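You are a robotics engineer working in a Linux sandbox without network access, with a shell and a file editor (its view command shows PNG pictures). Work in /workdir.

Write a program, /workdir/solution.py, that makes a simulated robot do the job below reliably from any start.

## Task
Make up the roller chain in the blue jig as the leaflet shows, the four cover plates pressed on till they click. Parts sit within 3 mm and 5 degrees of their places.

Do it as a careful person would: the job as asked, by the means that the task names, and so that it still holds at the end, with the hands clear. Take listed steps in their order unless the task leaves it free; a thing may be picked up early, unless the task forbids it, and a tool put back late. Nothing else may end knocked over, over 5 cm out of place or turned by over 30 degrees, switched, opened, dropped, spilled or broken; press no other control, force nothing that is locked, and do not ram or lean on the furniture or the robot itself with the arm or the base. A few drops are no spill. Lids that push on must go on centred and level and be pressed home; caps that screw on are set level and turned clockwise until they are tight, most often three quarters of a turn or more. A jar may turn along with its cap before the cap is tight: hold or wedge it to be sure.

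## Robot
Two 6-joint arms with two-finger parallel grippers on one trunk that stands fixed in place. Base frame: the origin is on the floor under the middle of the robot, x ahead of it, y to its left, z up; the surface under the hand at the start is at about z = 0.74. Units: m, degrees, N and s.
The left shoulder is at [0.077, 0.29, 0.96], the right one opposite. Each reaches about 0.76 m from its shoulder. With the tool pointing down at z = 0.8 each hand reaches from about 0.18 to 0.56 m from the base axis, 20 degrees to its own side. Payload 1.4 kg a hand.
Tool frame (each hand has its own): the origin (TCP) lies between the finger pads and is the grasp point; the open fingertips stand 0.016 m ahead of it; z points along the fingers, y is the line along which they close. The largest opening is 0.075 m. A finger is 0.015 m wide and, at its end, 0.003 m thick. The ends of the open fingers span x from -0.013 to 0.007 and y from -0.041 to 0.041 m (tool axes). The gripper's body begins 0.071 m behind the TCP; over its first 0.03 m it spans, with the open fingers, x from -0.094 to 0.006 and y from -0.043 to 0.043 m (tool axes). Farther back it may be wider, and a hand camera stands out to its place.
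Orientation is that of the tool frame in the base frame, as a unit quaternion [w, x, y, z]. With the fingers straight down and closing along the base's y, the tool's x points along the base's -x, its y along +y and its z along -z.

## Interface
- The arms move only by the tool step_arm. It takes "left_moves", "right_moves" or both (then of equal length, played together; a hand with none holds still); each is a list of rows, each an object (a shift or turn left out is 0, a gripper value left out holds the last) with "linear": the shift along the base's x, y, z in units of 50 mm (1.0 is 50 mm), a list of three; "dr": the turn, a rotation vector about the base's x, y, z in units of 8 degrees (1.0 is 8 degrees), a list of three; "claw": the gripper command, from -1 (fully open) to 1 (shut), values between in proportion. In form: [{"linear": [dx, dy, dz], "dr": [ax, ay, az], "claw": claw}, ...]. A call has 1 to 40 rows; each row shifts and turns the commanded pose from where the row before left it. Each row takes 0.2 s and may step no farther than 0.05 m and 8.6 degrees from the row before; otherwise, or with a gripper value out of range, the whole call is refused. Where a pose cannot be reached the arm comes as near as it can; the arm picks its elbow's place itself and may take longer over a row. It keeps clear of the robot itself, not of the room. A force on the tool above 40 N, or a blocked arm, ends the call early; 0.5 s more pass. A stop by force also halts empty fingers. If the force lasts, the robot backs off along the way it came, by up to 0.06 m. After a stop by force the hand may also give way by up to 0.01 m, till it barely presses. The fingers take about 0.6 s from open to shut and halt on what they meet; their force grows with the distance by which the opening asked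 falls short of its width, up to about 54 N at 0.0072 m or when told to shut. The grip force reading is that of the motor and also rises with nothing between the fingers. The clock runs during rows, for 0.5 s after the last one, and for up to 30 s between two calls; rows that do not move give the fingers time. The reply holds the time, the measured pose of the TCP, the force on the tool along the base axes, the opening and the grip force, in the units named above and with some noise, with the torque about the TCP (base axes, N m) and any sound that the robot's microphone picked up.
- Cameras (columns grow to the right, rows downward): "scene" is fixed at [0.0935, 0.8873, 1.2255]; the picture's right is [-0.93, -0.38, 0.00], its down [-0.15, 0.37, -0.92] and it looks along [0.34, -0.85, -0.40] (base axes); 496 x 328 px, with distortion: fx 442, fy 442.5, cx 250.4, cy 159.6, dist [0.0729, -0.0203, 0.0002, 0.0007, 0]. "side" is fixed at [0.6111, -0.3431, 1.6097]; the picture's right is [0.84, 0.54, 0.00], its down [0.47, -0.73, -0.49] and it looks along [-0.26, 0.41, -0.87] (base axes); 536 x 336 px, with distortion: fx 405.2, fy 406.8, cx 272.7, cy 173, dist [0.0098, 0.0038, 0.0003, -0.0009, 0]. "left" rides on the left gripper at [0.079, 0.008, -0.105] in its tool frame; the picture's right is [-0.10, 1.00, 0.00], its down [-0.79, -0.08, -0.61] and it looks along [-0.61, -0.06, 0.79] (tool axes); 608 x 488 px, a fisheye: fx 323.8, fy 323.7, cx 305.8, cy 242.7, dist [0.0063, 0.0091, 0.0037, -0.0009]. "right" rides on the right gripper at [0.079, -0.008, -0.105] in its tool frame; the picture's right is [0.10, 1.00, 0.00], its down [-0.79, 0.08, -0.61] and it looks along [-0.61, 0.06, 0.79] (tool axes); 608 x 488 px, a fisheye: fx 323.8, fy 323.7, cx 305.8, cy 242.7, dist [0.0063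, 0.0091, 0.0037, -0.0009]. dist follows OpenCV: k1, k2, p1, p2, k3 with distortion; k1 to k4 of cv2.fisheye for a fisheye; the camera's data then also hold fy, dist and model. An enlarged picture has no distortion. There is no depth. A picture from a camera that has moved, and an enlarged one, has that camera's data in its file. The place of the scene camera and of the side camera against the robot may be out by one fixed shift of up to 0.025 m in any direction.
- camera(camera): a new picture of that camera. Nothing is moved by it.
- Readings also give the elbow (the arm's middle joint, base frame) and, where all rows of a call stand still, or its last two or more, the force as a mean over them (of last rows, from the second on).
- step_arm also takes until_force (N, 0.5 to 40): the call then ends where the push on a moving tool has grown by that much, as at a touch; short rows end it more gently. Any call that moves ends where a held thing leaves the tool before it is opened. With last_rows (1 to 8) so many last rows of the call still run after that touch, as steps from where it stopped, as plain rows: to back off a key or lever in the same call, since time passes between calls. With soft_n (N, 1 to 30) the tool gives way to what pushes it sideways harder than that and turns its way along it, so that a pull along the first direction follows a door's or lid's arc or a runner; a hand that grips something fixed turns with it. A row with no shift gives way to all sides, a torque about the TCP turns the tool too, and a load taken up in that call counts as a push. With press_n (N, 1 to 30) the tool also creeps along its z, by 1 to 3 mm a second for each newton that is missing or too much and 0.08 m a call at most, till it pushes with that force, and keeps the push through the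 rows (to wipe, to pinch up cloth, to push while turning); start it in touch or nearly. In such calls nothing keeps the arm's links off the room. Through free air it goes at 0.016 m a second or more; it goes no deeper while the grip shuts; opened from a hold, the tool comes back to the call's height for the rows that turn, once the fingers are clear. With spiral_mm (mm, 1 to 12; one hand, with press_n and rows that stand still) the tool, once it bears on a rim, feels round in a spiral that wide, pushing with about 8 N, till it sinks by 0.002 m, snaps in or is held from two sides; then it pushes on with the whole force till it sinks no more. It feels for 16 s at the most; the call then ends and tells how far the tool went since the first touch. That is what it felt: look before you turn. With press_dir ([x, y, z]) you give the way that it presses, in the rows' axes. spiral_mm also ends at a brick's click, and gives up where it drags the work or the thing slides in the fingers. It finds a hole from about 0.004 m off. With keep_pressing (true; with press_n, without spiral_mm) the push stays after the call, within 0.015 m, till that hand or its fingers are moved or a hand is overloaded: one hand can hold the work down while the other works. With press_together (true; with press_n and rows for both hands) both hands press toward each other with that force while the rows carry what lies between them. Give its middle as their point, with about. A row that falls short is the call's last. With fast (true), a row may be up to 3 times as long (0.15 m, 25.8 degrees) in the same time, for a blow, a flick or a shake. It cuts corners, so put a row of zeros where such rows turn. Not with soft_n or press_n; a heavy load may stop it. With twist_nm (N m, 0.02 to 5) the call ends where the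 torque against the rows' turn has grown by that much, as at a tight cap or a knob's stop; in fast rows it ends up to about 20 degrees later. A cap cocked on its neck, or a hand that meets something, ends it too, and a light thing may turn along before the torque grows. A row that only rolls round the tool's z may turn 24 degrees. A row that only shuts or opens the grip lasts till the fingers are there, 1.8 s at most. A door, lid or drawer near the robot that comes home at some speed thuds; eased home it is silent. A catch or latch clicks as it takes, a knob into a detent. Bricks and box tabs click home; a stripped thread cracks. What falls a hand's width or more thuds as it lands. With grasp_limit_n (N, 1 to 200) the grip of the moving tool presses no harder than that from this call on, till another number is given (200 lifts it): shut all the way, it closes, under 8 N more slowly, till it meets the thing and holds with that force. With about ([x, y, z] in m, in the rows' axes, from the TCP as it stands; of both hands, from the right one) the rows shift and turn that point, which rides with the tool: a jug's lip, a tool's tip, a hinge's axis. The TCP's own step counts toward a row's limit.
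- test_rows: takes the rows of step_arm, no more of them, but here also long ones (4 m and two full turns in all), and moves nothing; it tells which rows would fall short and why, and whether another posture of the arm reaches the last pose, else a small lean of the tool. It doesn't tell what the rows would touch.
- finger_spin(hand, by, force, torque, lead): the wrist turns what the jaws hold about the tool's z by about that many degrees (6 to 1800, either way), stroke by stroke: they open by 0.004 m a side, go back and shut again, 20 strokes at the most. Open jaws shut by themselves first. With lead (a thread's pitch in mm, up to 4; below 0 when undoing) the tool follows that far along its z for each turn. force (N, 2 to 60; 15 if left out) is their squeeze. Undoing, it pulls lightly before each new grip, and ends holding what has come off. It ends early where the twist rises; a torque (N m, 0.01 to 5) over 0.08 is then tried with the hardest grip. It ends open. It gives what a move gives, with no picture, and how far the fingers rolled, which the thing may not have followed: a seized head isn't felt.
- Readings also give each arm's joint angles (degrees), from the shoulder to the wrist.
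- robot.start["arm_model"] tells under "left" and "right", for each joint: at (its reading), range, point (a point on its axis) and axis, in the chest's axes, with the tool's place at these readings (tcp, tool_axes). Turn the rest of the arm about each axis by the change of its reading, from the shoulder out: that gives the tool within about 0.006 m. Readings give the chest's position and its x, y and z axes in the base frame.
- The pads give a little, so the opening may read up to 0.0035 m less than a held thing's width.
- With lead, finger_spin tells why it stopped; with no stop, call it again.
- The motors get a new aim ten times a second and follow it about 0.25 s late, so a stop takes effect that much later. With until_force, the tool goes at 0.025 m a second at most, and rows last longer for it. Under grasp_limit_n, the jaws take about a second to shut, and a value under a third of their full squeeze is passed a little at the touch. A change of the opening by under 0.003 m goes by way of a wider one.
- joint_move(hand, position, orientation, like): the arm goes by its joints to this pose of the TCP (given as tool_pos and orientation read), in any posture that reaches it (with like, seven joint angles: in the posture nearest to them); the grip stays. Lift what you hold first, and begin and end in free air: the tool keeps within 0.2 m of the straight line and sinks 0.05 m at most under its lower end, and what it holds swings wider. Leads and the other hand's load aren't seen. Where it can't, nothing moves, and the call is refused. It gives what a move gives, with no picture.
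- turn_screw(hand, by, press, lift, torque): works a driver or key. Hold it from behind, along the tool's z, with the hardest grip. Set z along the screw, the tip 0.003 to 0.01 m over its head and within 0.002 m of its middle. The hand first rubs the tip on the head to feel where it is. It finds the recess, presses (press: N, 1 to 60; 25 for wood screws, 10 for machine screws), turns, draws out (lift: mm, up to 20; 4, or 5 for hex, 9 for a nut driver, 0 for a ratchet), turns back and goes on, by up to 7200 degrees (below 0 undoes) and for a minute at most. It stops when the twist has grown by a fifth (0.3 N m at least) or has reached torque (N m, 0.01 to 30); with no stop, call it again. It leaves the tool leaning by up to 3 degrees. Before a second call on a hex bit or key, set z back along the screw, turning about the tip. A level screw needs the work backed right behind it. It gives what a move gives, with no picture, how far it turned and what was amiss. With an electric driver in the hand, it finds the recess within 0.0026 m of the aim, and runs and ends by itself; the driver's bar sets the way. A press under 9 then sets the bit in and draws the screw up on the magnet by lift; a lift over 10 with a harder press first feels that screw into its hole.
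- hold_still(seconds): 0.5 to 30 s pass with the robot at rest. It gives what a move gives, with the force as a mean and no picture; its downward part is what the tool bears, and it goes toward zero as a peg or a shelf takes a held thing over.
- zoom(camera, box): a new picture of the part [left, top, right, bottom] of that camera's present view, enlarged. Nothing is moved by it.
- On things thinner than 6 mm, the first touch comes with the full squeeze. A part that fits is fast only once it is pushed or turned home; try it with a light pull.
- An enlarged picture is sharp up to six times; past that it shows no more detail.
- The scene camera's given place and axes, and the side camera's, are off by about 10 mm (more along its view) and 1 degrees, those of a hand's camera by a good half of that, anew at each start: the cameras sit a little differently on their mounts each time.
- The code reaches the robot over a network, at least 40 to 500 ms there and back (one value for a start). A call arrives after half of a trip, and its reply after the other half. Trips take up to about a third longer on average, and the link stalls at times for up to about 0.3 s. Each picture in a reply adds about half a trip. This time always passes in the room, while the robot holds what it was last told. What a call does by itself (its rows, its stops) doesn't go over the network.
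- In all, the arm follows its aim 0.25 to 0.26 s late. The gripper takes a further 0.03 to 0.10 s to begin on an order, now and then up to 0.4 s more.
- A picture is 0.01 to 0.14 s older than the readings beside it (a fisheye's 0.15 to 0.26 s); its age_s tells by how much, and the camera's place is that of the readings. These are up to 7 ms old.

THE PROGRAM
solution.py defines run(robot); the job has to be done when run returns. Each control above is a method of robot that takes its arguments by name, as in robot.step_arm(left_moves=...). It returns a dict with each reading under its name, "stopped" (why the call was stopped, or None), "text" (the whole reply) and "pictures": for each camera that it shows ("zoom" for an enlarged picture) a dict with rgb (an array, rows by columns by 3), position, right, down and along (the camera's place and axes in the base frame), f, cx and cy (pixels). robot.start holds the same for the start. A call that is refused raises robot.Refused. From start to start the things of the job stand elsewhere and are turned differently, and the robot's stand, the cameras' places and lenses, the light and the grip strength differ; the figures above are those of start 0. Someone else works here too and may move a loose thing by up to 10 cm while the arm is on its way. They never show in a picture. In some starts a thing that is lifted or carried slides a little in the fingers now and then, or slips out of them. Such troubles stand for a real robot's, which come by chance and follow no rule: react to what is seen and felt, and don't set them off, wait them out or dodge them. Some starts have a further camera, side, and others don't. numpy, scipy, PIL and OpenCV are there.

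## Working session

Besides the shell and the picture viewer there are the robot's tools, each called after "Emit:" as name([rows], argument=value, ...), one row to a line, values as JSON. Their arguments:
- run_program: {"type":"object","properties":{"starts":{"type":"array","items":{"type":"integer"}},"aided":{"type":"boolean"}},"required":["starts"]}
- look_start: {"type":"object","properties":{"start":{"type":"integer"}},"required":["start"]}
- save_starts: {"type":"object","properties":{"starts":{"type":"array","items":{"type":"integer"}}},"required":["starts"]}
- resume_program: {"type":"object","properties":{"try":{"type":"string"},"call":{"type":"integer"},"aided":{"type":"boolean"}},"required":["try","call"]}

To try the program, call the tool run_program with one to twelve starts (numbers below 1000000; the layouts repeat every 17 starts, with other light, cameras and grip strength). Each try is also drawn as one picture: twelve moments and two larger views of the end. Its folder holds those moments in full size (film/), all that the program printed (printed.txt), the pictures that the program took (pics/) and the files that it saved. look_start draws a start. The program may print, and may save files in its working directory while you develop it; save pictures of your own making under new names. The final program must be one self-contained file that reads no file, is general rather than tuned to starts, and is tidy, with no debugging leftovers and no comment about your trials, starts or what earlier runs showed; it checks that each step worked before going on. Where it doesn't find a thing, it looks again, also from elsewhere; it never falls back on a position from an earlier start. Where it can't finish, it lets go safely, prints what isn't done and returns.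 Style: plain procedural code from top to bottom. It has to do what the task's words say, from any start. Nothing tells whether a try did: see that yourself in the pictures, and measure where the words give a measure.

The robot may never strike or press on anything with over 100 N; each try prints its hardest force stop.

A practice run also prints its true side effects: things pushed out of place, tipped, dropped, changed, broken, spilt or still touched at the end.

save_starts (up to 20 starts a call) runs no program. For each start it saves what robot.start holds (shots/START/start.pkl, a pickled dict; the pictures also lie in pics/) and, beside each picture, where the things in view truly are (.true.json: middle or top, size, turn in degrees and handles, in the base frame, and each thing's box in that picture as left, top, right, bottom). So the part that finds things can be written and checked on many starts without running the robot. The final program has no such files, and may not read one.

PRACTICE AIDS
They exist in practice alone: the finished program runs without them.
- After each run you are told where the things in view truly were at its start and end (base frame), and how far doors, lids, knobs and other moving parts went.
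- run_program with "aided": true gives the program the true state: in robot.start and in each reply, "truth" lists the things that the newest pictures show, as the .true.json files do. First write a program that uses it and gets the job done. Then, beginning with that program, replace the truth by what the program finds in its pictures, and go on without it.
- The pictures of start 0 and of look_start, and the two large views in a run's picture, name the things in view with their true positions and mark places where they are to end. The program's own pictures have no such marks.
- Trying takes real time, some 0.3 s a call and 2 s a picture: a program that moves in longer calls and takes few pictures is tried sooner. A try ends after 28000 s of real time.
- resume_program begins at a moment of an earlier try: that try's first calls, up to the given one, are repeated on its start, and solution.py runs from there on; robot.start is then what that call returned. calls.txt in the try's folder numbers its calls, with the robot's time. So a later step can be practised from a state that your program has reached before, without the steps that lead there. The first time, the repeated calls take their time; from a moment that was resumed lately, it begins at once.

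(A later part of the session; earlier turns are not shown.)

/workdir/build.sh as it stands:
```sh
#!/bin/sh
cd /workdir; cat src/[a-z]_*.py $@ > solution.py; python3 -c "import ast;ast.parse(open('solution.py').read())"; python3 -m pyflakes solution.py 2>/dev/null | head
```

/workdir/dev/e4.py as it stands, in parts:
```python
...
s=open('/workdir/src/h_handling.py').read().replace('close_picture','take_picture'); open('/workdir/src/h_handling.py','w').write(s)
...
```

```bash
cd /workdir && ./build.sh && cp solution.py dev/final1.py && wc -l solution.py && grep -nE "open\(|pickle|imwrite|truth|_log|_S\[|start [0-9]|trial|debug|TODO|import " solution.py; grep -n "#" solution.py | grep -v -- "-----" | cut -c1-150; sed -n '/^# -* the job/,$p' solution.py | tail -48; python3 -c "
import importlib.util as u; s=u.spec_from_file_location('s','solution.py'); m=u.module_from_spec(s); s.loader.exec_module(m); print('loads')"; rm -rf __pycache__
```

```text
1657 solution.py
7:import re
8:from functools import cache
9:from itertools import product
11:import cv2
12:import numpy as np
13:from numpy.linalg import inv, norm
14:from scipy.optimize import linear_sum_assignment
15:from scipy.spatial.transform import Rotation
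114:# A thing's frame has its origin under its middle and y along its length; the jig's frame is the world's.
115:# An edge model has one row for each point on an edge: the point, and the edge's direction there.
116:# A thing is a dict with its kind, its pose, and whether it is placed in the jig.
120:LYING_ROLL = {PIN: 102.3, ROLLER: 90.}                  # how far a part has rolled over when it lies on its side
123:POCKET_FLOOR, JIG_TOP, REST_TOP = 6.1, 10., 15.         # loose plates lie on a rest
125:SEAT = {PIN: POCKET_FLOOR, ROLLER: 10., PLATE: 38.9}    # a part's height when it is home
127:LET_GO = {PIN: 0., ROLLER: 13., PLATE: 5.}              # how far above home the fingers open
128:LEAFLET_FOOT, LEAFLET_LEAN = 126., .4                   # the leaflet stands behind the jig and leans away from it
452:# The readings are some degrees off. Each hand keeps an estimate of its errors (six joint offsets, four sags under
453:# the arm's weight, the place of its base against the jig, the seat of its tool), which each sight of the jig improves.
855:# A grip is the tool's pose in the part's frame. Parts go into the jig gripped by their two ends. One that can't be
856:# taken so, or not by a hand that reaches its place, is first set down somewhere handier.
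865:FITS = ((22, 0., 1.), (11, 3., .5), (5, 9., .5))    # how much wider the fingers open, a cost, and how deep they go
1122:SLACK = np.array([.15, .4, .28, .24, .2, .12])              # how far each joint trails its command
1123:STIFFNESS = 1000 * np.array([100, 100, 100, 50, 50, 50])    # of each joint, in N mm a radian
1125:FINE = (8, 5, 3, 2, 1.5, 1.2, 1.2)                          # the widths for fits in enlarged pictures
1352:# A part in a hand is not in the list of things: it is the hand's 'held', and 'hold' is its pose in the tool's frame.
1354:ENTERED = {PIN: 1.8, ROLLER: 3., PLATE: 1.7}    # how far a part has to sink below the rim to be in
1548:# The leaflet's steps: a kind of part, its places, and the places that the same kind is still needed for afterwards.
    hand = press_plan(hands, plate, things)[0]
    for forces in ((4, 6, 9), (6, 9, 13), (9, 13, 18)):
        if not park(robot, other_hand(hands, hand)):
            break
        press(robot, hand, plate, forces, things)
        if not check_seated(robot, hand, plate, things):
            break
        if plate['clicked'] and plate['pose'][2, 3] < SEAT[PLATE] + 1.8:
            return True
    return False


def make_chain(robot, hands, things):
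    """Lays the parts and presses the plates; a plate that comes off meanwhile is laid again."""
    for _ in range(3):
        if not lay_parts(robot, hands, things):
            return
        plates = [thing for thing in chain_of(things) if thing['kind'] == PLATE]
        for plate in plates:
            plate['home'] = plate.get('home') or press_home(robot, hands, plate, things)
        if all(plate['placed'] for plate in plates):
            return


def report(things):
    """Prints what isn't done."""
    for kind, places in PLACES.items():
        for y in empty_places(kind, places, things):
            print('Not done: no %s at %.0f mm from the middle of the jig.' % (kind, y))
    for thing in chain_of(things):
        if thing['kind'] == PLATE and not thing.get('home'):
            y = thing['pose'][1, 3]
            print('Not done: the cover plate at %.0f mm from the middle of the jig is not pressed home.' % y)


def run(robot):
    hands, things = [new_hand(name, robot.start) for name in HANDS], []
    for hand in hands:
        fit_mount(hand)
    try:
        survey(robot, hands, things, VIEWS[:3])
        make_chain(robot, hands, things)
    except robot.Refused as refusal:
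        print('The robot refused a call: %s' % refusal)
    for hand in sorted(hands, key=holding, reverse=True):
        free_hand(robot, hand, things)
        park(robot, hand)
    report(things)
loads
```

Emit:
run_program(starts=[114,115,116,117,118,119,120,121,122,123,124,125])

```text
start 114: the program ran to its end; ended at 685 s after 472 calls; force stops 0; side effects: none; picture: runs/026_start114/film.png
truly, at the start (base frame, m): pin link middle [0.462, 0.041, 0.76], turned 48.0 degrees; pin link middle [0.735, 0.186, 0.76], turned 151.0 degrees; pin link middle [0.365, -0.032, 0.76], turned 129.0 degrees; pin link middle [0.541, 0.193, 0.76], turned -175.0 degrees; roller link middle [0.422, 0.152, 0.754], turned 58.0 degrees; roller link middle [0.456, -0.088, 0.754], turned 65.0 degrees; roller link middle [0.364, -0.168, 0.754], turned 139.0 degrees; roller link middle [0.595, 0.084, 0.754], turned -72.0 degrees; roller link middle [0.598, -0.124, 0.754], turned 98.0 degrees; cover plate middle [0.379, -0.243, 0.757], turned -108.0 degrees; cover plate middle [0.433, -0.263, 0.757], turned -113.0 degrees; cover plate middle [0.488, -0.283, 0.757], turned -109.0 degrees; cover plate middle [0.542, -0.304, 0.757], turned -107.0 degrees; cover plate rest middle [0.461, -0.273, 0.747], turned -20.0 degrees; small thread die middle [0.44, 0.36, 0.745], turned -102.0 degrees; large thread die middle [0.465, 0.435, 0.747], turned -91.0 degrees
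truly, at the end (base frame, m): pin link middle [0.535, 0.055, 0.767], turned 90.0 degrees; pin link middle [0.535, -0.073, 0.767], turned 90.0 degrees; pin link middle [0.535, -0.136, 0.767], turned 90.0 degrees; pin link middle [0.535, -0.009, 0.767], turned -91.0 degrees; roller link middle [0.535, 0.087, 0.765], turned 91.0 degrees; roller link middle [0.535, 0.022, 0.765], turned 89.0 degrees; roller link middle [0.535, -0.104, 0.765], turned 90.0 degrees; roller link middle [0.534, -0.168, 0.765], turned -91.0 degrees; roller link middle [0.534, -0.041, 0.765], turned 90.0 degrees; cover plate middle [0.535, -0.136, 0.781], turned -91.0 degrees; cover plate middle [0.535, -0.009, 0.781], turned -91.0 degrees; cover plate middle [0.534, -0.073, 0.781], turned -90.0 degrees; cover plate middle [0.535, 0.055, 0.781], turned -89.0 degrees; small thread die middle [0.44, 0.36, 0.745], turned -102.0 degrees; large thread die middle [0.465, 0.435, 0.747], turned -91.0 degrees; cover plate rest middle [0.461, -0.273, 0.747], turned -20.0 degrees

start 115: the program ran to its end; ended at 617 s after 405 calls; force stops 0; side effects: none; picture: runs/026_start115/film.png
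truly, at the start (base frame, m): pin link middle [0.478, 0.335, 0.76], turned 92.0 degrees; pin link middle [0.423, 0.323, 0.76], turned -90.0 degrees; pin link middle [0.385, 0.132, 0.76], turned -107.0 degrees; pin link middle [0.559, 0.266, 0.76], turned 96.0 degrees; roller link middle [0.687, 0.281, 0.754], turned 137.0 degrees; roller link middle [0.595, 0.077, 0.754], turned 28.0 degrees; roller link middle [0.459, 0.056, 0.754], turned -142.0 degrees; roller link middle [0.457, -0.017, 0.754], turned -11.0 degrees; roller link middle [0.394, -0.099, 0.754], turned 177.0 degrees; cover plate middle [0.384, -0.235, 0.757], turned -96.0 degrees; cover plate middle [0.442, -0.243, 0.757], turned -101.0 degrees; cover plate middle [0.499, -0.251, 0.757], turned -97.0 degrees; cover plate middle [0.557, -0.259, 0.757], turned -95.0 degrees; cover plate rest middle [0.471, -0.247, 0.747], turned -8.0 degrees; small thread die middle [0.44, 0.41, 0.745], turned -102.0 degrees; largest thread die middle [0.535, 0.405, 0.749], turned -80.0 degrees
truly, at the end (base frame, m): pin link middle [0.535, -0.023, 0.767], turned 90.0 degrees; pin link middle [0.535, 0.041, 0.767], turned -89.0 degrees; pin link middle [0.535, -0.086, 0.767], turned -91.0 degrees; pin link middle [0.535, 0.105, 0.767], turned 90.0 degrees; roller link middle [0.535, 0.137, 0.765], turned 90.0 degrees; roller link middle [0.535, 0.009, 0.765], turned 89.0 degrees; roller link middle [0.535, 0.073, 0.765], turned -90.0 degrees; roller link middle [0.535, -0.118, 0.765], turned -90.0 degrees; roller link middle [0.535, -0.054, 0.765], turned 90.0 degrees; cover plate middle [0.535, -0.086, 0.781], turned -91.0 degrees; cover plate middle [0.535, 0.105, 0.781], turned -91.0 degrees; cover plate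 middle [0.535, -0.023, 0.781], turned -90.0 degrees; cover plate middle [0.535, 0.041, 0.781], turned -89.0 degrees; small thread die middle [0.44, 0.41, 0.745], turned -102.0 degrees; large thread die middle [0.465, 0.485, 0.747], turned -91.0 degrees; cover plate rest middle [0.471, -0.247, 0.747], turned -8.0 degrees

start 116: the program ran to its end; ended at 681 s after 379 calls; force stops 0; side effects: none; picture: runs/026_start116/film.png
truly, at the start (base frame, m): pin link middle [0.41, 0.256, 0.76], turned -104.0 degrees; pin link middle [0.326, 0.192, 0.76], turned -160.0 degrees; pin link middle [0.339, -0.153, 0.76], turned 171.0 degrees; pin link middle [0.542, 0.122, 0.76], turned -85.0 degrees; roller link middle [0.396, -0.06, 0.754], turned -89.0 degrees; roller link middle [0.563, -0.191, 0.754], turned 98.0 degrees; roller link middle [0.559, -0.002, 0.754], turned 175.0 degrees; roller link middle [0.549, -0.087, 0.754], turned -44.0 degrees; roller link middle [0.423, -0.214, 0.754], turned -105.0 degrees; cover plate middle [0.38, -0.316, 0.757], turned -91.0 degrees; cover plate middle [0.438, -0.319, 0.757], turned -96.0 degrees; cover plate middle [0.495, -0.322, 0.757], turned -92.0 degrees; cover plate middle [0.553, -0.325, 0.757], turned -90.0 degrees; cover plate rest middle [0.467, -0.321, 0.747], turned -3.0 degrees; small thread die middle [0.39, 0.36, 0.745], turned -102.0 degrees; leaflet middle [0.674, -0.04, 0.887], turned -90.0 degrees
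truly, at the end (base frame, m): pin link middle [0.484, 0.055, 0.767], turned -90.0 degrees; pin link middle [0.485, -0.073, 0.767], turned -91.0 degrees; pin link middle [0.484, -0.136, 0.767], turned 90.0 degrees; pin link middle [0.485, -0.009, 0.767], turned -91.0 degrees; roller link middle [0.484, 0.087, 0.765], turned -90.0 degrees; roller link middle [0.484, -0.167, 0.765], turned 90.0 degrees; roller link middle [0.485, 0.023, 0.765], turned 90.0 degrees; roller link middle [0.485, -0.04, 0.765], turned -88.0 degrees; roller link middle [0.485, -0.104, 0.765], turned -91.0 degrees; cover plate middle [0.484, -0.136, 0.781], turned -90.0 degrees; cover plate middle [0.484, 0.055, 0.781], turned -90.0 degrees; cover plate middle [0.485, -0.072, 0.781], turned -91.0 degrees; cover plate middle [0.485, -0.009, 0.781], turned -91.0 degrees; small thread die middle [0.39, 0.36, 0.745], turned -102.0 degrees; large thread die middle [0.415, 0.435, 0.747], turned -91.0 degrees; cover plate rest middle [0.467, -0.321, 0.747], turned -3.0 degrees

start 117: the program ran to its end; ended at 813 s after 437 calls; force stops 0; side effects: none; picture: runs/026_start117/film.png
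truly, at the start (base frame, m): pin link middle [0.547, 0.231, 0.76], turned 124.0 degrees; pin link middle [0.318, 0.336, 0.76], turned -171.0 degrees; pin link middle [0.421, 0.192, 0.76], turned -131.0 degrees; pin link middle [0.621, 0.231, 0.76], turned -21.0 degrees; roller link middle [0.309, -0.111, 0.754], turned 73.0 degrees; roller link middle [0.338, 0.053, 0.754], turned -71.0 degrees; roller link middle [0.546, 0.02, 0.754], turned -79.0 degrees; roller link middle [0.404, 0.024, 0.754], turned -128.0 degrees; roller link middle [0.548, -0.096, 0.754], turned -42.0 degrees; cover plate middle [0.375, -0.257, 0.757], turned -90.0 degrees; cover plate middle [0.433, -0.259, 0.757], turned -95.0 degrees; cover plate middle [0.491, -0.261, 0.757], turned -91.0 degrees; cover plate middle [0.549, -0.263, 0.757], turned -89.0 degrees; cover plate rest middle [0.462, -0.26, 0.747], turned -2.0 degrees; leaflet middle [0.661, -0.033, 0.887], turned -89.0 degrees; small thread die middle [0.39, 0.41, 0.745], turned -102.0 degrees
truly, at the end (base frame, m): pin link middle [0.485, -0.023, 0.767], turned 89.0 degrees; pin link middle [0.485, 0.105, 0.767], turned 90.0 degrees; pin link middle [0.485, 0.041, 0.767], turned -90.0 degrees; pin link middle [0.485, -0.086, 0.767], turned -90.0 degrees; roller link middle [0.485, 0.137, 0.765], turned 90.0 degrees; roller link middle [0.485, -0.055, 0.765], turned -91.0 degrees; roller link middle [0.485, 0.009, 0.765], turned -90.0 degrees; roller link middle [0.485, 0.073, 0.765], turned -91.0 degrees; roller link middle [0.485, -0.118, 0.765], turned -89.0 degrees; cover plate middle [0.485, -0.086, 0.781], turned -90.0 degrees; cover plate middle [0.485, -0.023, 0.781], turned -91.0 degrees; cover plate middle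 [0.485, 0.041, 0.781], turned -90.0 degrees; cover plate middle [0.485, 0.105, 0.781], turned -90.0 degrees; small thread die middle [0.39, 0.41, 0.745], turned -102.0 degrees; large thread die middle [0.415, 0.485, 0.747], turned -91.0 degrees; largest thread die middle [0.485, 0.405, 0.749], turned -80.0 degrees

start 118: the program ran to its end; ended at 708 s after 380 calls; force stops 0; side effects: none; picture: runs/026_start118/film.png
truly, at the start (base frame, m): pin link middle [0.334, 0.211, 0.76], turned 110.0 degrees; pin link middle [0.55, 0.072, 0.76], turned -132.0 degrees; pin link middle [0.571, 0.355, 0.76], turned -131.0 degrees; pin link middle [0.56, -0.084, 0.76], turned -43.0 degrees; roller link middle [0.44, 0.091, 0.754], turned -94.0 degrees; roller link middle [0.548, 0.158, 0.754], turned 99.0 degrees; roller link middle [0.423, 0.198, 0.754], turned -52.0 degrees; roller link middle [0.384, 0.003, 0.754], turned 136.0 degrees; roller link middle [0.362, -0.146, 0.754], turned -81.0 degrees; cover plate middle [0.433, -0.234, 0.757], turned -78.0 degrees; cover plate middle [0.49, -0.224, 0.757], turned -83.0 degrees; cover plate middle [0.548, -0.214, 0.757], turned -79.0 degrees; cover plate middle [0.605, -0.204, 0.757], turned -77.0 degrees; small thread die middle [0.39, 0.41, 0.745], turned -102.0 degrees; large thread die middle [0.415, 0.485, 0.747], turned -91.0 degrees; cover plate rest middle [0.519, -0.219, 0.747], turned 10.0 degrees
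truly, at the end (base frame, m): pin link middle [0.485, 0.105, 0.767], turned 91.0 degrees; pin link middle [0.485, -0.023, 0.767], turned -91.0 degrees; pin link middle [0.485, 0.041, 0.767], turned -91.0 degrees; pin link middle [0.484, -0.086, 0.767], turned -90.0 degrees; roller link middle [0.485, 0.136, 0.765], turned -90.0 degrees; roller link middle [0.485, 0.009, 0.765], turned 90.0 degrees; roller link middle [0.485, 0.073, 0.765], turned -90.0 degrees; roller link middle [0.484, -0.117, 0.765], turned 90.0 degrees; roller link middle [0.484, -0.054, 0.765], turned -91.0 degrees; cover plate middle [0.484, -0.086, 0.781], turned -90.0 degrees; cover plate middle [0.485, -0.022, 0.781], turned -91.0 degrees; cover plate middle [0.485, 0.041, 0.781], turned -91.0 degrees; cover plate middle [0.485, 0.105, 0.781], turned -90.0 degrees; small thread die middle [0.39, 0.41, 0.745], turned -102.0 degrees; large thread die middle [0.415, 0.485, 0.747], turned -91.0 degrees; largest thread die middle [0.485, 0.405, 0.749], turned -80.0 degrees

start 119: the program ran to its end; ended at 645 s after 431 calls; force stops 0; side effects: none; picture: runs/026_start119/film.png
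truly, at the start (base frame, m): pin link middle [0.571, 0.271, 0.76], turned -156.0 degrees; pin link middle [0.355, 0.375, 0.76], turned -24.0 degrees; pin link middle [0.605, 0.411, 0.76], turned -31.0 degrees; pin link middle [0.354, 0.152, 0.76], turned 24.0 degrees; roller link middle [0.37, 0.26, 0.754], turned 175.0 degrees; roller link middle [0.537, 0.171, 0.754], turned 125.0 degrees; roller link middle [0.306, -0.047, 0.754], turned 116.0 degrees; roller link middle [0.363, 0.049, 0.754], turned -6.0 degrees; roller link middle [0.558, 0.083, 0.754], turned -116.0 degrees; cover plate middle [0.373, -0.175, 0.757], turned -76.0 degrees; cover plate middle [0.43, -0.163, 0.757], turned -81.0 degrees; cover plate middle [0.487, -0.151, 0.757], turned -77.0 degrees; cover plate middle [0.544, -0.14, 0.757], turned -75.0 degrees; cover plate rest middle [0.459, -0.157, 0.747], turned 12.0 degrees; leaflet middle [0.679, -0.019, 0.887], turned -91.0 degrees; small thread die middle [0.39, 0.46, 0.745], turned -102.0 degrees
truly, at the end (base frame, m): pin link middle [0.485, 0.028, 0.767], turned -90.0 degrees; pin link middle [0.484, 0.155, 0.767], turned -90.0 degrees; pin link middle [0.485, -0.035, 0.767], turned -91.0 degrees; pin link middle [0.485, 0.091, 0.767], turned 90.0 degrees; roller link middle [0.485, 0.123, 0.765], turned -90.0 degrees; roller link middle [0.484, 0.187, 0.765], turned 90.0 degrees; roller link middle [0.485, 0.06, 0.765], turned -87.0 degrees; roller link middle [0.485, -0.066, 0.765], turned -90.0 degrees; roller link middle [0.486, -0.004, 0.765], turned -90.0 degrees; cover plate middle [0.485, -0.035, 0.781], turned -90.0 degrees; cover plate middle [0.484, 0.155, 0.781], turned -90.0 degrees; cover plate middle [0.485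, 0.091, 0.781], turned -91.0 degrees; cover plate middle [0.485, 0.028, 0.781], turned -89.0 degrees; small thread die middle [0.39, 0.46, 0.745], turned -102.0 degrees; large thread die middle [0.415, 0.535, 0.747], turned -91.0 degrees; largest thread die middle [0.485, 0.455, 0.749], turned -80.0 degrees
A cover plate slipped out of the right hand.

start 120: the program ran to its end; ended at 870 s after 459 calls; force stops 0; side effects: none; picture: runs/026_start120/film.png
truly, at the start (base frame, m): pin link middle [0.373, 0.152, 0.76], turned -64.0 degrees; pin link middle [0.613, 0.427, 0.76], turned 1.0 degrees; pin link middle [0.391, 0.304, 0.76], turned -131.0 degrees; pin link middle [0.506, 0.361, 0.76], turned -85.0 degrees; roller link middle [0.605, 0.058, 0.754], turned 17.0 degrees; roller link middle [0.415, -0.129, 0.754], turned 67.0 degrees; roller link middle [0.605, -0.044, 0.754], turned 171.0 degrees; roller link middle [0.587, 0.212, 0.754], turned 119.0 degrees; roller link middle [0.442, 0.017, 0.754], turned 72.0 degrees; cover plate middle [0.4, -0.208, 0.757], turned -85.0 degrees; cover plate middle [0.458, -0.205, 0.757], turned -90.0 degrees; cover plate middle [0.516, -0.202, 0.757], turned -86.0 degrees; cover plate middle [0.574, -0.199, 0.757], turned -84.0 degrees; cover plate rest middle [0.487, -0.204, 0.747], turned 3.0 degrees; small thread die middle [0.44, 0.46, 0.745], turned -102.0 degrees; leaflet middle [0.724, 0.06, 0.887], turned -90.0 degrees
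truly, at the end (base frame, m): pin link middle [0.535, 0.091, 0.767], turned -90.0 degrees; pin link middle [0.535, -0.036, 0.767], turned -89.0 degrees; pin link middle [0.535, 0.028, 0.767], turned -90.0 degrees; pin link middle [0.535, 0.155, 0.767], turned -91.0 degrees; roller link middle [0.535, -0.004, 0.765], turned 90.0 degrees; roller link middle [0.535, 0.123, 0.765], turned 90.0 degrees; roller link middle [0.535, -0.068, 0.765], turned 90.0 degrees; roller link middle [0.535, 0.059, 0.765], turned 91.0 degrees; roller link middle [0.535, 0.187, 0.765], turned 90.0 degrees; cover plate middle [0.535, -0.036, 0.781], turned -90.0 degrees; cover plate middle [0.535, 0.091, 0.781], turned -90.0 degrees; cover plate middle [0.535, 0.028, 0.781], turned -90.0 degrees; cover plate middle [0.535, 0.155, 0.781], turned -91.0 degrees; small thread die middle [0.44, 0.46, 0.745], turned -102.0 degrees; large thread die middle [0.465, 0.535, 0.747], turned -91.0 degrees; largest thread die middle [0.535, 0.455, 0.749], turned -80.0 degrees

start 121: the program ran to its end; ended at 620 s after 397 calls; force stops 0; side effects: none; picture: runs/026_start121/film.png
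truly, at the start (base frame, m): pin link middle [0.461, 0.048, 0.76], turned 100.0 degrees; pin link middle [0.384, 0.357, 0.76], turned 55.0 degrees; pin link middle [0.628, 0.318, 0.76], turned 173.0 degrees; pin link middle [0.526, 0.279, 0.76], turned -65.0 degrees; roller link middle [0.534, 0.367, 0.754], turned -90.0 degrees; roller link middle [0.596, 0.149, 0.754], turned -81.0 degrees; roller link middle [0.431, -0.029, 0.754], turned 17.0 degrees; roller link middle [0.449, 0.265, 0.754], turned 104.0 degrees; roller link middle [0.597, -0.031, 0.754], turned 159.0 degrees; cover plate middle [0.427, -0.179, 0.757], turned -77.0 degrees; cover plate middle [0.484, -0.168, 0.757], turned -82.0 degrees; cover plate middle [0.541, -0.157, 0.757], turned -78.0 degrees; cover plate middle [0.598, -0.147, 0.757], turned -76.0 degrees; cover plate rest middle [0.512, -0.163, 0.747], turned 11.0 degrees; small thread die middle [0.44, 0.46, 0.745], turned -102.0 degrees; largest thread die middle [0.535, 0.455, 0.749], turned -80.0 degrees
truly, at the end (base frame, m): pin link middle [0.534, 0.155, 0.767], turned 90.0 degrees; pin link middle [0.535, 0.027, 0.767], turned 90.0 degrees; pin link middle [0.535, -0.036, 0.767], turned 90.0 degrees; pin link middle [0.535, 0.091, 0.767], turned -90.0 degrees; roller link middle [0.534, 0.187, 0.765], turned -90.0 degrees; roller link middle [0.535, 0.06, 0.765], turned -90.0 degrees; roller link middle [0.536, -0.068, 0.765], turned -89.0 degrees; roller link middle [0.535, 0.123, 0.765], turned 91.0 degrees; roller link middle [0.535, -0.004, 0.765], turned 90.0 degrees; cover plate middle [0.535, -0.036, 0.781], turned -90.0 degrees; cover plate middle [0.535, 0.091, 0.781], turned -91.0 degrees; cover plate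 middle [0.534, 0.155, 0.781], turned -90.0 degrees; cover plate middle [0.535, 0.027, 0.781], turned -90.0 degrees; small thread die middle [0.44, 0.46, 0.745], turned -102.0 degrees; large thread die middle [0.465, 0.535, 0.747], turned -91.0 degrees; largest thread die middle [0.535, 0.455, 0.749], turned -80.0 degrees

start 122: the program ran to its end; ended at 781 s after 418 calls; force stops 0; side effects: none; picture: runs/026_start122/film.png
truly, at the start (base frame, m): pin link middle [0.398, 0.246, 0.76], turned 26.0 degrees; pin link middle [0.621, 0.087, 0.76], turned 101.0 degrees; pin link middle [0.438, 0.362, 0.76], turned -95.0 degrees; pin link middle [0.579, 0.34, 0.76], turned 27.0 degrees; roller link middle [0.485, 0.113, 0.754], turned 80.0 degrees; roller link middle [0.463, 0.025, 0.754], turned 135.0 degrees; roller link middle [0.541, 0.262, 0.754], turned 163.0 degrees; roller link middle [0.388, -0.136, 0.754], turned 11.0 degrees; roller link middle [0.358, 0.011, 0.754], turned -146.0 degrees; cover plate middle [0.369, -0.222, 0.757], turned -91.0 degrees; cover plate middle [0.426, -0.225, 0.757], turned -96.0 degrees; cover plate middle [0.484, -0.229, 0.757], turned -92.0 degrees; cover plate middle [0.542, -0.232, 0.757], turned -90.0 degrees; cover plate rest middle [0.455, -0.227, 0.747], turned -3.0 degrees; small thread die middle [0.44, 0.46, 0.745], turned -102.0 degrees
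truly, at the end (base frame, m): pin link middle [0.535, 0.091, 0.767], turned 90.0 degrees; pin link middle [0.535, -0.036, 0.767], turned 90.0 degrees; pin link middle [0.534, 0.155, 0.767], turned -90.0 degrees; pin link middle [0.535, 0.027, 0.767], turned 90.0 degrees; roller link middle [0.534, 0.059, 0.765], turned 90.0 degrees; roller link middle [0.534, 0.187, 0.765], turned 90.0 degrees; roller link middle [0.535, 0.123, 0.765], turned 91.0 degrees; roller link middle [0.534, -0.004, 0.765], turned 90.0 degrees; roller link middle [0.534, -0.067, 0.765], turned 89.0 degrees; cover plate middle [0.534, -0.036, 0.781], turned -90.0 degrees; cover plate middle [0.535, 0.027, 0.781], turned -91.0 degrees; cover plate middle [0.534, 0.091, 0.781], turned -90.0 degrees; cover plate middle [0.534, 0.156, 0.781], turned -91.0 degrees; small thread die middle [0.44, 0.46, 0.745], turned -102.0 degrees; large thread die middle [0.465, 0.535, 0.747], turned -91.0 degrees; cover plate rest middle [0.455, -0.227, 0.747], turned -3.0 degrees

start 123: the program ran to its end; ended at 701 s after 422 calls; force stops 0; side effects: none; picture: runs/026_start123/film.png
truly, at the start (base frame, m): pin link middle [0.461, 0.328, 0.76], turned 92.0 degrees; pin link middle [0.556, 0.207, 0.76], turned 112.0 degrees; pin link middle [0.558, 0.029, 0.76], turned -149.0 degrees; pin link middle [0.66, 0.254, 0.76], turned 0.0 degrees; roller link middle [0.602, 0.325, 0.754], turned -60.0 degrees; roller link middle [0.415, 0.203, 0.754], turned -28.0 degrees; roller link middle [0.343, 0.019, 0.754], turned 25.0 degrees; roller link middle [0.391, 0.089, 0.754], turned -85.0 degrees; roller link middle [0.423, -0.108, 0.754], turned -158.0 degrees; cover plate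 middle [0.417, -0.258, 0.757], turned -91.0 degrees; cover plate middle [0.475, -0.262, 0.757], turned -96.0 degrees; cover plate middle [0.533, -0.265, 0.757], turned -92.0 degrees; cover plate middle [0.591, -0.268, 0.757], turned -90.0 degrees; large thread die middle [0.415, 0.485, 0.747], turned -91.0 degrees; small thread die middle [0.39, 0.41, 0.745], turned -102.0 degrees; largest thread die middle [0.485, 0.405, 0.749], turned -80.0 degrees
truly, at the end (base frame, m): pin link middle [0.485, 0.105, 0.767], turned -90.0 degrees; pin link middle [0.485, 0.041, 0.767], turned 90.0 degrees; pin link middle [0.485, -0.023, 0.767], turned -90.0 degrees; pin link middle [0.485, -0.086, 0.767], turned 90.0 degrees; roller link middle [0.485, 0.009, 0.765], turned -90.0 degrees; roller link middle [0.485, 0.073, 0.765], turned -91.0 degrees; roller link middle [0.485, -0.054, 0.765], turned -90.0 degrees; roller link middle [0.485, 0.137, 0.765], turned -88.0 degrees; roller link middle [0.485, -0.118, 0.765], turned -90.0 degrees; cover plate middle [0.485, 0.041, 0.781], turned -90.0 degrees; cover plate middle [0.485, -0.086, 0.781], turned -91.0 degrees; cover plate middle [0.485, -0.023, 0.781], turned -90.0 degrees; cover plate middle [0.485, 0.105, 0.781], turned -90.0 degrees; small thread die middle [0.39, 0.41, 0.745], turned -102.0 degrees; large thread die middle [0.415, 0.485, 0.747], turned -91.0 degrees; largest thread die middle [0.485, 0.405, 0.749], turned -80.0 degrees
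A pin link slipped out of the left hand.
A pin link slipped out of the left hand.

start 124: the program ran to its end; ended at 671 s after 433 calls; force stops 0; side effects: none; picture: runs/026_start124/film.png
truly, at the start (base frame, m): pin link middle [0.369, 0.159, 0.76], turned 61.0 degrees; pin link middle [0.602, 0.333, 0.76], turned 120.0 degrees; pin link middle [0.424, 0.367, 0.76], turned 30.0 degrees; pin link middle [0.595, 0.146, 0.76], turned 13.0 degrees; roller link middle [0.469, 0.233, 0.754], turned -40.0 degrees; roller link middle [0.354, 0.254, 0.754], turned -55.0 degrees; roller link middle [0.434, -0.033, 0.754], turned -95.0 degrees; roller link middle [0.617, -0.084, 0.754], turned 74.0 degrees; roller link middle [0.448, 0.06, 0.754], turned -110.0 degrees; cover plate middle [0.379, -0.232, 0.757], turned -74.0 degrees; cover plate middle [0.435, -0.219, 0.757], turned -79.0 degrees; cover plate middle [0.491, -0.205, 0.757], turned -75.0 degrees; cover plate middle [0.548, -0.192, 0.757], turned -73.0 degrees; cover plate rest middle [0.463, -0.212, 0.747], turned 14.0 degrees; small thread die middle [0.44, 0.46, 0.745], turned -102.0 degrees; leaflet middle [0.724, 0.06, 0.887], turned -90.0 degrees
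truly, at the end (base frame, m): pin link middle [0.535, 0.091, 0.767], turned 91.0 degrees; pin link middle [0.535, 0.028, 0.767], turned 90.0 degrees; pin link middle [0.535, 0.155, 0.767], turned 90.0 degrees; pin link middle [0.536, -0.036, 0.767], turned 90.0 degrees; roller link middle [0.535, 0.06, 0.765], turned -89.0 degrees; roller link middle [0.534, 0.123, 0.765], turned -90.0 degrees; roller link middle [0.535, -0.068, 0.765], turned -90.0 degrees; roller link middle [0.536, -0.005, 0.765], turned 91.0 degrees; roller link middle [0.535, 0.187, 0.765], turned -91.0 degrees; cover plate middle [0.535, -0.036, 0.781], turned -91.0 degrees; cover plate middle [0.535, 0.028, 0.781], turned -90.0 degrees; cover plate middle [0.535, 0.091, 0.781], turned -89.0 degrees; cover plate middle [0.535, 0.155, 0.781], turned -90.0 degrees; small thread die middle [0.44, 0.46, 0.745], turned -102.0 degrees; large thread die middle [0.465, 0.535, 0.747], turned -91.0 degrees; largest thread die middle [0.535, 0.455, 0.749], turned -80.0 degrees

start 125: the program ran to its end; ended at 892 s after 627 calls; force stops 0; side effects: none; picture: runs/026_start125/film.png
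truly, at the start (base frame, m): pin link middle [0.664, 0.078, 0.76], turned -95.0 degrees; pin link middle [0.463, 0.375, 0.76], turned -70.0 degrees; pin link middle [0.518, 0.115, 0.76], turned -153.0 degrees; pin link middle [0.395, 0.269, 0.76], turned -94.0 degrees; roller link middle [0.545, 0.255, 0.754], turned 171.0 degrees; roller link middle [0.463, 0.212, 0.754], turned -69.0 degrees; roller link middle [0.436, 0.039, 0.754], turned 158.0 degrees; roller link middle [0.687, -0.204, 0.754], turned 177.0 degrees; roller link middle [0.503, -0.074, 0.754], turned 139.0 degrees; cover plate middle [0.427, -0.215, 0.757], turned -83.0 degrees; cover plate middle [0.485, -0.21, 0.757], turned -88.0 degrees; cover plate middle [0.543, -0.205, 0.757], turned -84.0 degrees; cover plate middle [0.6, -0.2, 0.757], turned -82.0 degrees; cover plate rest middle [0.514, -0.207, 0.747], turned 5.0 degrees; small thread die middle [0.49, 0.46, 0.745], turned -102.0 degrees
truly, at the end (base frame, m): pin link middle [0.586, 0.027, 0.767], turned -90.0 degrees; pin link middle [0.585, 0.156, 0.767], turned -90.0 degrees; pin link middle [0.584, -0.036, 0.767], turned -90.0 degrees; pin link middle [0.585, 0.092, 0.767], turned -90.0 degrees; roller link middle [0.585, 0.187, 0.765], turned 89.0 degrees; roller link middle [0.585, 0.059, 0.765], turned -89.0 degrees; roller link middle [0.585, 0.123, 0.765], turned -89.0 degrees; roller link middle [0.585, -0.068, 0.765], turned -88.0 degrees; roller link middle [0.585, -0.005, 0.765], turned 88.0 degrees; cover plate middle [0.584, -0.036, 0.781], turned -90.0 degrees; cover plate middle [0.586, 0.027, 0.781], turned -90.0 degrees; cover plate middle [0.585, 0.156, 0.781], turned -90.0 degrees; cover plate middle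 [0.585, 0.092, 0.781], turned -90.0 degrees; small thread die middle [0.49, 0.46, 0.745], turned -102.0 degrees; large thread die middle [0.515, 0.535, 0.747], turned -91.0 degrees; cover plate rest middle [0.514, -0.207, 0.747], turned 5.0 degrees
A roller link slipped out of the right hand.
```

```bash
cd /workdir && cmp solution.py dev/final1.py && echo "solution.py is the file that ran"; grep -H . runs/026_*/printed.txt; echo "not-done lines: $(cat runs/026_*/printed.txt | grep -c 'Not done')"; ls runs/026_start125; ls runs/026_start125/film
```

```text
solution.py is the file that ran
runs/026_start119/printed.txt:A cover plate slipped out of the right hand.
runs/026_start123/printed.txt:A pin link slipped out of the left hand.
runs/026_start123/printed.txt:A pin link slipped out of the left hand.
runs/026_start125/printed.txt:A roller link slipped out of the right hand.
not-done lines: 0
calls.txt
film
film.png
pics
printed.txt
solution.py
00_0s.png
01_43s.png
02_68s.png
03_104s.png
04_152s.png
05_201s.png
06_280s.png
07_369s.png
08_507s.png
09_702s.png
10_780s.png
11_892s.png
```

View /workdir/runs/026_start125/film.png

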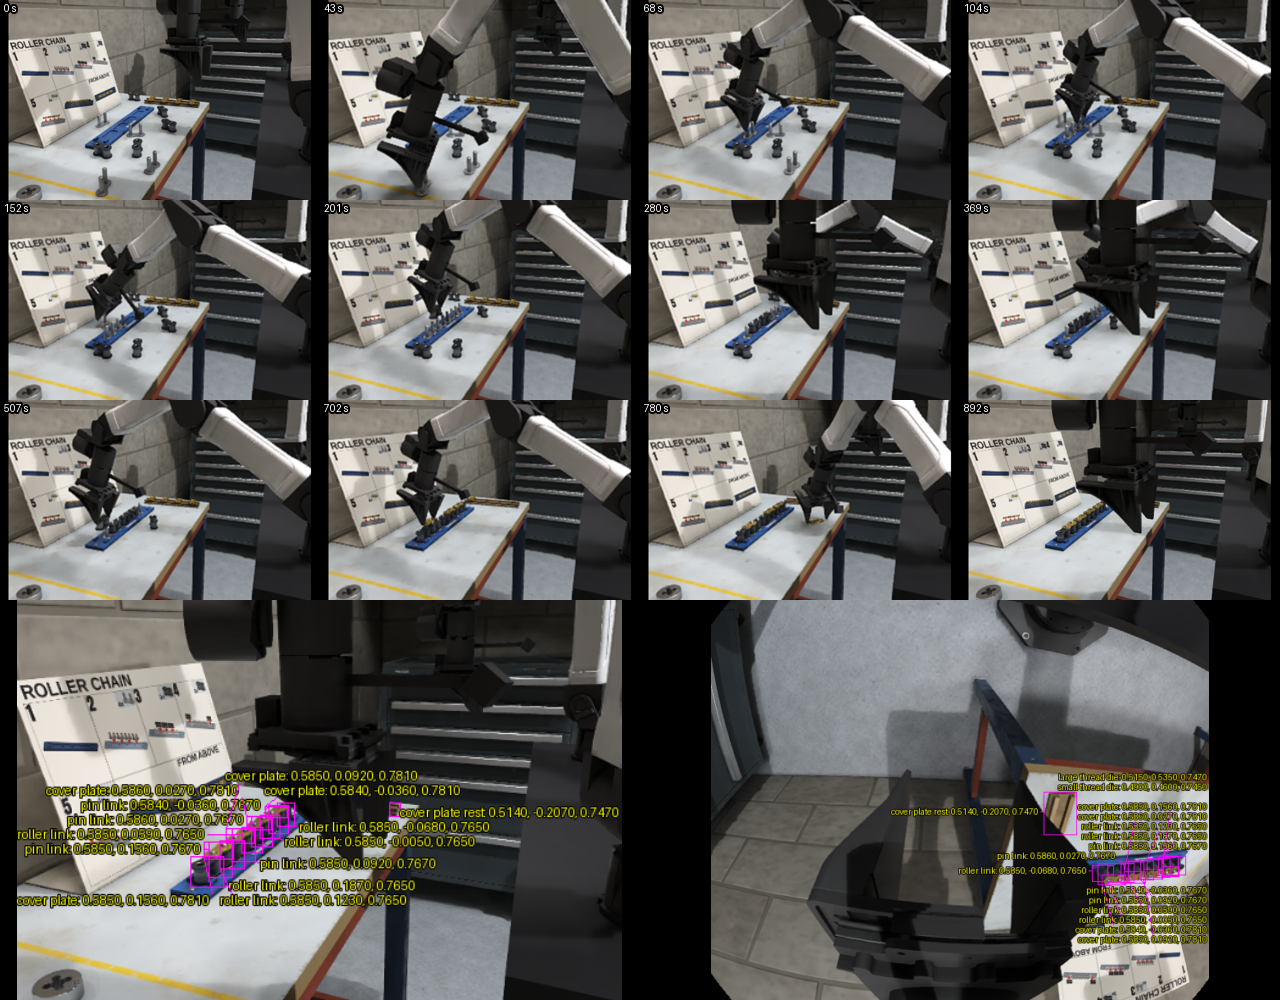

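Emit:
run_program(starts=[126,127,128,129,130])

```text
start 126: the program ran to its end; ended at 648 s after 420 calls; force stops 0; side effects: none; picture: runs/027_start126/film.png
truly, at the start (base frame, m): pin link middle [0.536, 0.126, 0.76], turned 107.0 degrees; pin link middle [0.613, 0.089, 0.76], turned -133.0 degrees; pin link middle [0.399, 0.245, 0.76], turned -169.0 degrees; pin link middle [0.381, -0.129, 0.76], turned -61.0 degrees; roller link middle [0.704, 0.227, 0.754], turned -151.0 degrees; roller link middle [0.614, -0.088, 0.754], turned 58.0 degrees; roller link middle [0.391, 0.088, 0.754], turned 18.0 degrees; roller link middle [0.356, -0.384, 0.754], turned -109.0 degrees; roller link middle [0.383, -0.218, 0.754], turned 96.0 degrees; cover plate middle [0.444, -0.359, 0.757], turned -83.0 degrees; cover plate middle [0.501, -0.354, 0.757], turned -88.0 degrees; cover plate middle [0.559, -0.35, 0.757], turned -84.0 degrees; cover plate middle [0.617, -0.345, 0.757], turned -82.0 degrees; cover plate rest middle [0.53, -0.352, 0.747], turned 5.0 degrees; small thread die middle [0.44, 0.31, 0.745], turned -102.0 degrees; largest thread die middle [0.535, 0.305, 0.749], turned -80.0 degrees
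truly, at the end (base frame, m): pin link middle [0.535, -0.186, 0.767], turned 90.0 degrees; pin link middle [0.535, -0.059, 0.767], turned -90.0 degrees; pin link middle [0.534, 0.005, 0.767], turned -90.0 degrees; pin link middle [0.535, -0.123, 0.767], turned -91.0 degrees; roller link middle [0.534, 0.037, 0.765], turned -90.0 degrees; roller link middle [0.535, -0.027, 0.765], turned 91.0 degrees; roller link middle [0.535, -0.09, 0.765], turned -92.0 degrees; roller link middle [0.535, -0.154, 0.765], turned -89.0 degrees; roller link middle [0.536, -0.218, 0.765], turned 90.0 degrees; cover plate middle [0.535, -0.122, 0.781], turned -91.0 degrees; cover plate middle [0.535, -0.186, 0.781], turned -90.0 degrees; cover plate middle [0.535, -0.059, 0.781], turned -90.0 degrees; cover plate middle [0.534, 0.005, 0.781], turned -90.0 degrees; small thread die middle [0.44, 0.31, 0.745], turned -102.0 degrees; large thread die middle [0.465, 0.385, 0.747], turned -91.0 degrees; cover plate rest middle [0.531, -0.352, 0.747], turned 5.0 degrees

start 127: the program ran to its end; ended at 787 s after 504 calls; force stops 0; side effects: none; picture: runs/027_start127/film.png
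truly, at the start (base frame, m): pin link middle [0.465, 0.216, 0.76], turned 65.0 degrees; pin link middle [0.6, 0.259, 0.76], turned 128.0 degrees; pin link middle [0.786, 0.305, 0.76], turned 112.0 degrees; pin link middle [0.436, 0.308, 0.76], turned 125.0 degrees; roller link middle [0.511, 0.069, 0.754], turned 25.0 degrees; roller link middle [0.456, -0.017, 0.754], turned -86.0 degrees; roller link middle [0.521, -0.115, 0.754], turned 175.0 degrees; roller link middle [0.65, 0.004, 0.754], turned -87.0 degrees; roller link middle [0.423, -0.125, 0.754], turned -3.0 degrees; cover plate middle [0.434, -0.239, 0.757], turned -83.0 degrees; cover plate middle [0.491, -0.234, 0.757], turned -88.0 degrees; cover plate middle [0.549, -0.229, 0.757], turned -84.0 degrees; cover plate middle [0.607, -0.224, 0.757], turned -82.0 degrees; cover plate rest middle [0.52, -0.232, 0.747], turned 5.0 degrees; small thread die middle [0.49, 0.41, 0.745], turned -102.0 degrees; largest thread die middle [0.585, 0.405, 0.749], turned -80.0 degrees
truly, at the end (base frame, m): pin link middle [0.585, 0.105, 0.767], turned 89.0 degrees; pin link middle [0.585, 0.041, 0.767], turned 91.0 degrees; pin link middle [0.585, -0.086, 0.767], turned 90.0 degrees; pin link middle [0.585, -0.023, 0.767], turned 89.0 degrees; roller link middle [0.586, 0.137, 0.765], turned 90.0 degrees; roller link middle [0.585, 0.073, 0.765], turned -90.0 degrees; roller link middle [0.584, -0.118, 0.765], turned 90.0 degrees; roller link middle [0.586, 0.01, 0.765], turned -90.0 degrees; roller link middle [0.585, -0.054, 0.765], turned -91.0 degrees; cover plate middle [0.584, -0.086, 0.781], turned -90.0 degrees; cover plate middle [0.585, -0.022, 0.781], turned -91.0 degrees; cover plate middle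 [0.585, 0.041, 0.781], turned -89.0 degrees; cover plate middle [0.585, 0.105, 0.781], turned -91.0 degrees; small thread die middle [0.49, 0.41, 0.745], turned -102.0 degrees; large thread die middle [0.515, 0.485, 0.747], turned -91.0 degrees; cover plate rest middle [0.52, -0.232, 0.747], turned 5.0 degrees

start 128: the program ran to its end; ended at 772 s after 458 calls; force stops 0; side effects: none; picture: runs/027_start128/film.png
truly, at the start (base frame, m): pin link middle [0.359, 0.265, 0.76], turned 3.0 degrees; pin link middle [0.571, 0.236, 0.76], turned -170.0 degrees; pin link middle [0.331, 0.362, 0.76], turned 99.0 degrees; pin link middle [0.537, 0.064, 0.76], turned -110.0 degrees; roller link middle [0.608, 0.333, 0.754], turned -164.0 degrees; roller link middle [0.319, -0.017, 0.754], turned -104.0 degrees; roller link middle [0.405, 0.172, 0.754], turned 60.0 degrees; roller link middle [0.575, -0.087, 0.754], turned -101.0 degrees; roller link middle [0.656, -0.269, 0.754], turned -103.0 degrees; cover plate middle [0.357, -0.245, 0.757], turned -79.0 degrees; cover plate middle [0.414, -0.236, 0.757], turned -84.0 degrees; cover plate middle [0.471, -0.227, 0.757], turned -80.0 degrees; cover plate middle [0.528, -0.218, 0.757], turned -78.0 degrees; small thread die middle [0.39, 0.41, 0.745], turned -102.0 degrees; largest thread die middle [0.485, 0.405, 0.749], turned -80.0 degrees; cover plate rest middle [0.443, -0.231, 0.747], turned 9.0 degrees
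truly, at the end (base frame, m): pin link middle [0.485, 0.041, 0.767], turned 90.0 degrees; pin link middle [0.485, -0.086, 0.767], turned -91.0 degrees; pin link middle [0.484, 0.105, 0.767], turned 90.0 degrees; pin link middle [0.485, -0.023, 0.767], turned -90.0 degrees; roller link middle [0.485, -0.054, 0.765], turned -90.0 degrees; roller link middle [0.485, -0.118, 0.765], turned -91.0 degrees; roller link middle [0.484, 0.073, 0.765], turned 89.0 degrees; roller link middle [0.485, 0.009, 0.765], turned -89.0 degrees; roller link middle [0.484, 0.137, 0.765], turned -90.0 degrees; cover plate middle [0.485, -0.086, 0.781], turned -90.0 degrees; cover plate middle [0.484, 0.041, 0.781], turned -90.0 degrees; cover plate middle [0.484, 0.105, 0.781], turned -90.0 degrees; cover plate middle [0.485, -0.023, 0.781], turned -90.0 degrees; small thread die middle [0.39, 0.41, 0.745], turned -102.0 degrees; large thread die middle [0.415, 0.485, 0.747], turned -91.0 degrees; largest thread die middle [0.485, 0.405, 0.749], turned -80.0 degrees

start 129: the program ran to its end; ended at 632 s after 432 calls; force stops 0; side effects: none; picture: runs/027_start129/film.png
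truly, at the start (base frame, m): pin link middle [0.568, 0.373, 0.76], turned 37.0 degrees; pin link middle [0.441, 0.299, 0.76], turned 84.0 degrees; pin link middle [0.528, 0.295, 0.76], turned 98.0 degrees; pin link middle [0.385, 0.203, 0.76], turned 165.0 degrees; roller link middle [0.671, 0.357, 0.754], turned -98.0 degrees; roller link middle [0.623, 0.078, 0.754], turned 112.0 degrees; roller link middle [0.377, 0.047, 0.754], turned 67.0 degrees; roller link middle [0.462, 0.129, 0.754], turned -164.0 degrees; roller link middle [0.372, -0.12, 0.754], turned 167.0 degrees; cover plate middle [0.384, -0.216, 0.757], turned -94.0 degrees; cover plate middle [0.442, -0.222, 0.757], turned -99.0 degrees; cover plate middle [0.5, -0.228, 0.757], turned -95.0 degrees; cover plate middle [0.558, -0.233, 0.757], turned -93.0 degrees; small thread die middle [0.44, 0.46, 0.745], turned -102.0 degrees; largest thread die middle [0.535, 0.455, 0.749], turned -80.0 degrees; cover plate rest middle [0.471, -0.225, 0.747], turned -6.0 degrees
truly, at the end (base frame, m): pin link middle [0.535, 0.027, 0.767], turned 89.0 degrees; pin link middle [0.535, 0.155, 0.767], turned 90.0 degrees; pin link middle [0.534, 0.091, 0.767], turned 90.0 degrees; pin link middle [0.535, -0.036, 0.767], turned 90.0 degrees; roller link middle [0.535, 0.059, 0.765], turned -89.0 degrees; roller link middle [0.536, -0.005, 0.765], turned 90.0 degrees; roller link middle [0.535, 0.187, 0.765], turned 89.0 degrees; roller link middle [0.534, 0.123, 0.765], turned -90.0 degrees; roller link middle [0.535, -0.068, 0.765], turned 90.0 degrees; cover plate middle [0.535, -0.036, 0.781], turned -91.0 degrees; cover plate middle [0.535, 0.027, 0.781], turned -91.0 degrees; cover plate middle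 [0.535, 0.155, 0.781], turned -90.0 degrees; cover plate middle [0.534, 0.091, 0.781], turned -90.0 degrees; small thread die middle [0.44, 0.46, 0.745], turned -102.0 degrees; large thread die middle [0.465, 0.535, 0.747], turned -91.0 degrees; largest thread die middle [0.535, 0.455, 0.749], turned -80.0 degrees

start 130: the program ran to its end; ended at 798 s after 449 calls; force stops 0; side effects: none; picture: runs/027_start130/film.png
truly, at the start (base frame, m): pin link middle [0.485, 0.356, 0.76], turned -176.0 degrees; pin link middle [0.318, 0.344, 0.76], turned 53.0 degrees; pin link middle [0.392, 0.395, 0.76], turned 68.0 degrees; pin link middle [0.547, 0.207, 0.76], turned -56.0 degrees; roller link middle [0.341, -0.039, 0.754], turned -43.0 degrees; roller link middle [0.328, 0.15, 0.754], turned -24.0 degrees; roller link middle [0.43, 0.127, 0.754], turned 103.0 degrees; roller link middle [0.351, 0.246, 0.754], turned 163.0 degrees; roller link middle [0.542, -0.079, 0.754], turned 80.0 degrees; cover plate middle [0.339, -0.223, 0.757], turned -84.0 degrees; cover plate middle [0.397, -0.218, 0.757], turned -89.0 degrees; cover plate middle [0.455, -0.214, 0.757], turned -85.0 degrees; cover plate middle [0.513, -0.209, 0.757], turned -83.0 degrees; cover plate rest middle [0.426, -0.216, 0.747], turned 4.0 degrees; leaflet middle [0.681, 0.04, 0.887], turned -91.0 degrees; small thread die middle [0.39, 0.46, 0.745], turned -102.0 degrees
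truly, at the end (base frame, m): pin link middle [0.485, 0.091, 0.767], turned 90.0 degrees; pin link middle [0.485, -0.036, 0.767], turned 89.0 degrees; pin link middle [0.484, 0.155, 0.767], turned 90.0 degrees; pin link middle [0.485, 0.028, 0.767], turned -91.0 degrees; roller link middle [0.485, -0.068, 0.765], turned -90.0 degrees; roller link middle [0.484, 0.187, 0.765], turned -90.0 degrees; roller link middle [0.485, 0.059, 0.765], turned 91.0 degrees; roller link middle [0.484, 0.123, 0.765], turned 90.0 degrees; roller link middle [0.485, -0.004, 0.765], turned 89.0 degrees; cover plate middle [0.485, -0.036, 0.781], turned -91.0 degrees; cover plate middle [0.485, 0.028, 0.781], turned -91.0 degrees; cover plate middle [0.484, 0.155, 0.781], turned -90.0 degrees; cover plate middle [0.484, 0.091, 0.781], turned -91.0 degrees; small thread die middle [0.39, 0.46, 0.745], turned -102.0 degrees; large thread die middle [0.415, 0.535, 0.747], turned -91.0 degrees; largest thread die middle [0.485, 0.455, 0.749], turned -80.0 degrees
```

```bash
cd /workdir && cmp solution.py runs/027_start130/solution.py && cmp solution.py runs/026_start114/solution.py && echo "solution.py is the file that ran"; cat runs/026_*/printed.txt runs/027_*/printed.txt | sort | uniq -c
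```

```text
solution.py is the file that ran
      1 A cover plate slipped out of the right hand.
      2 A pin link slipped out of the left hand.
      1 A roller link slipped out of the right hand.
```

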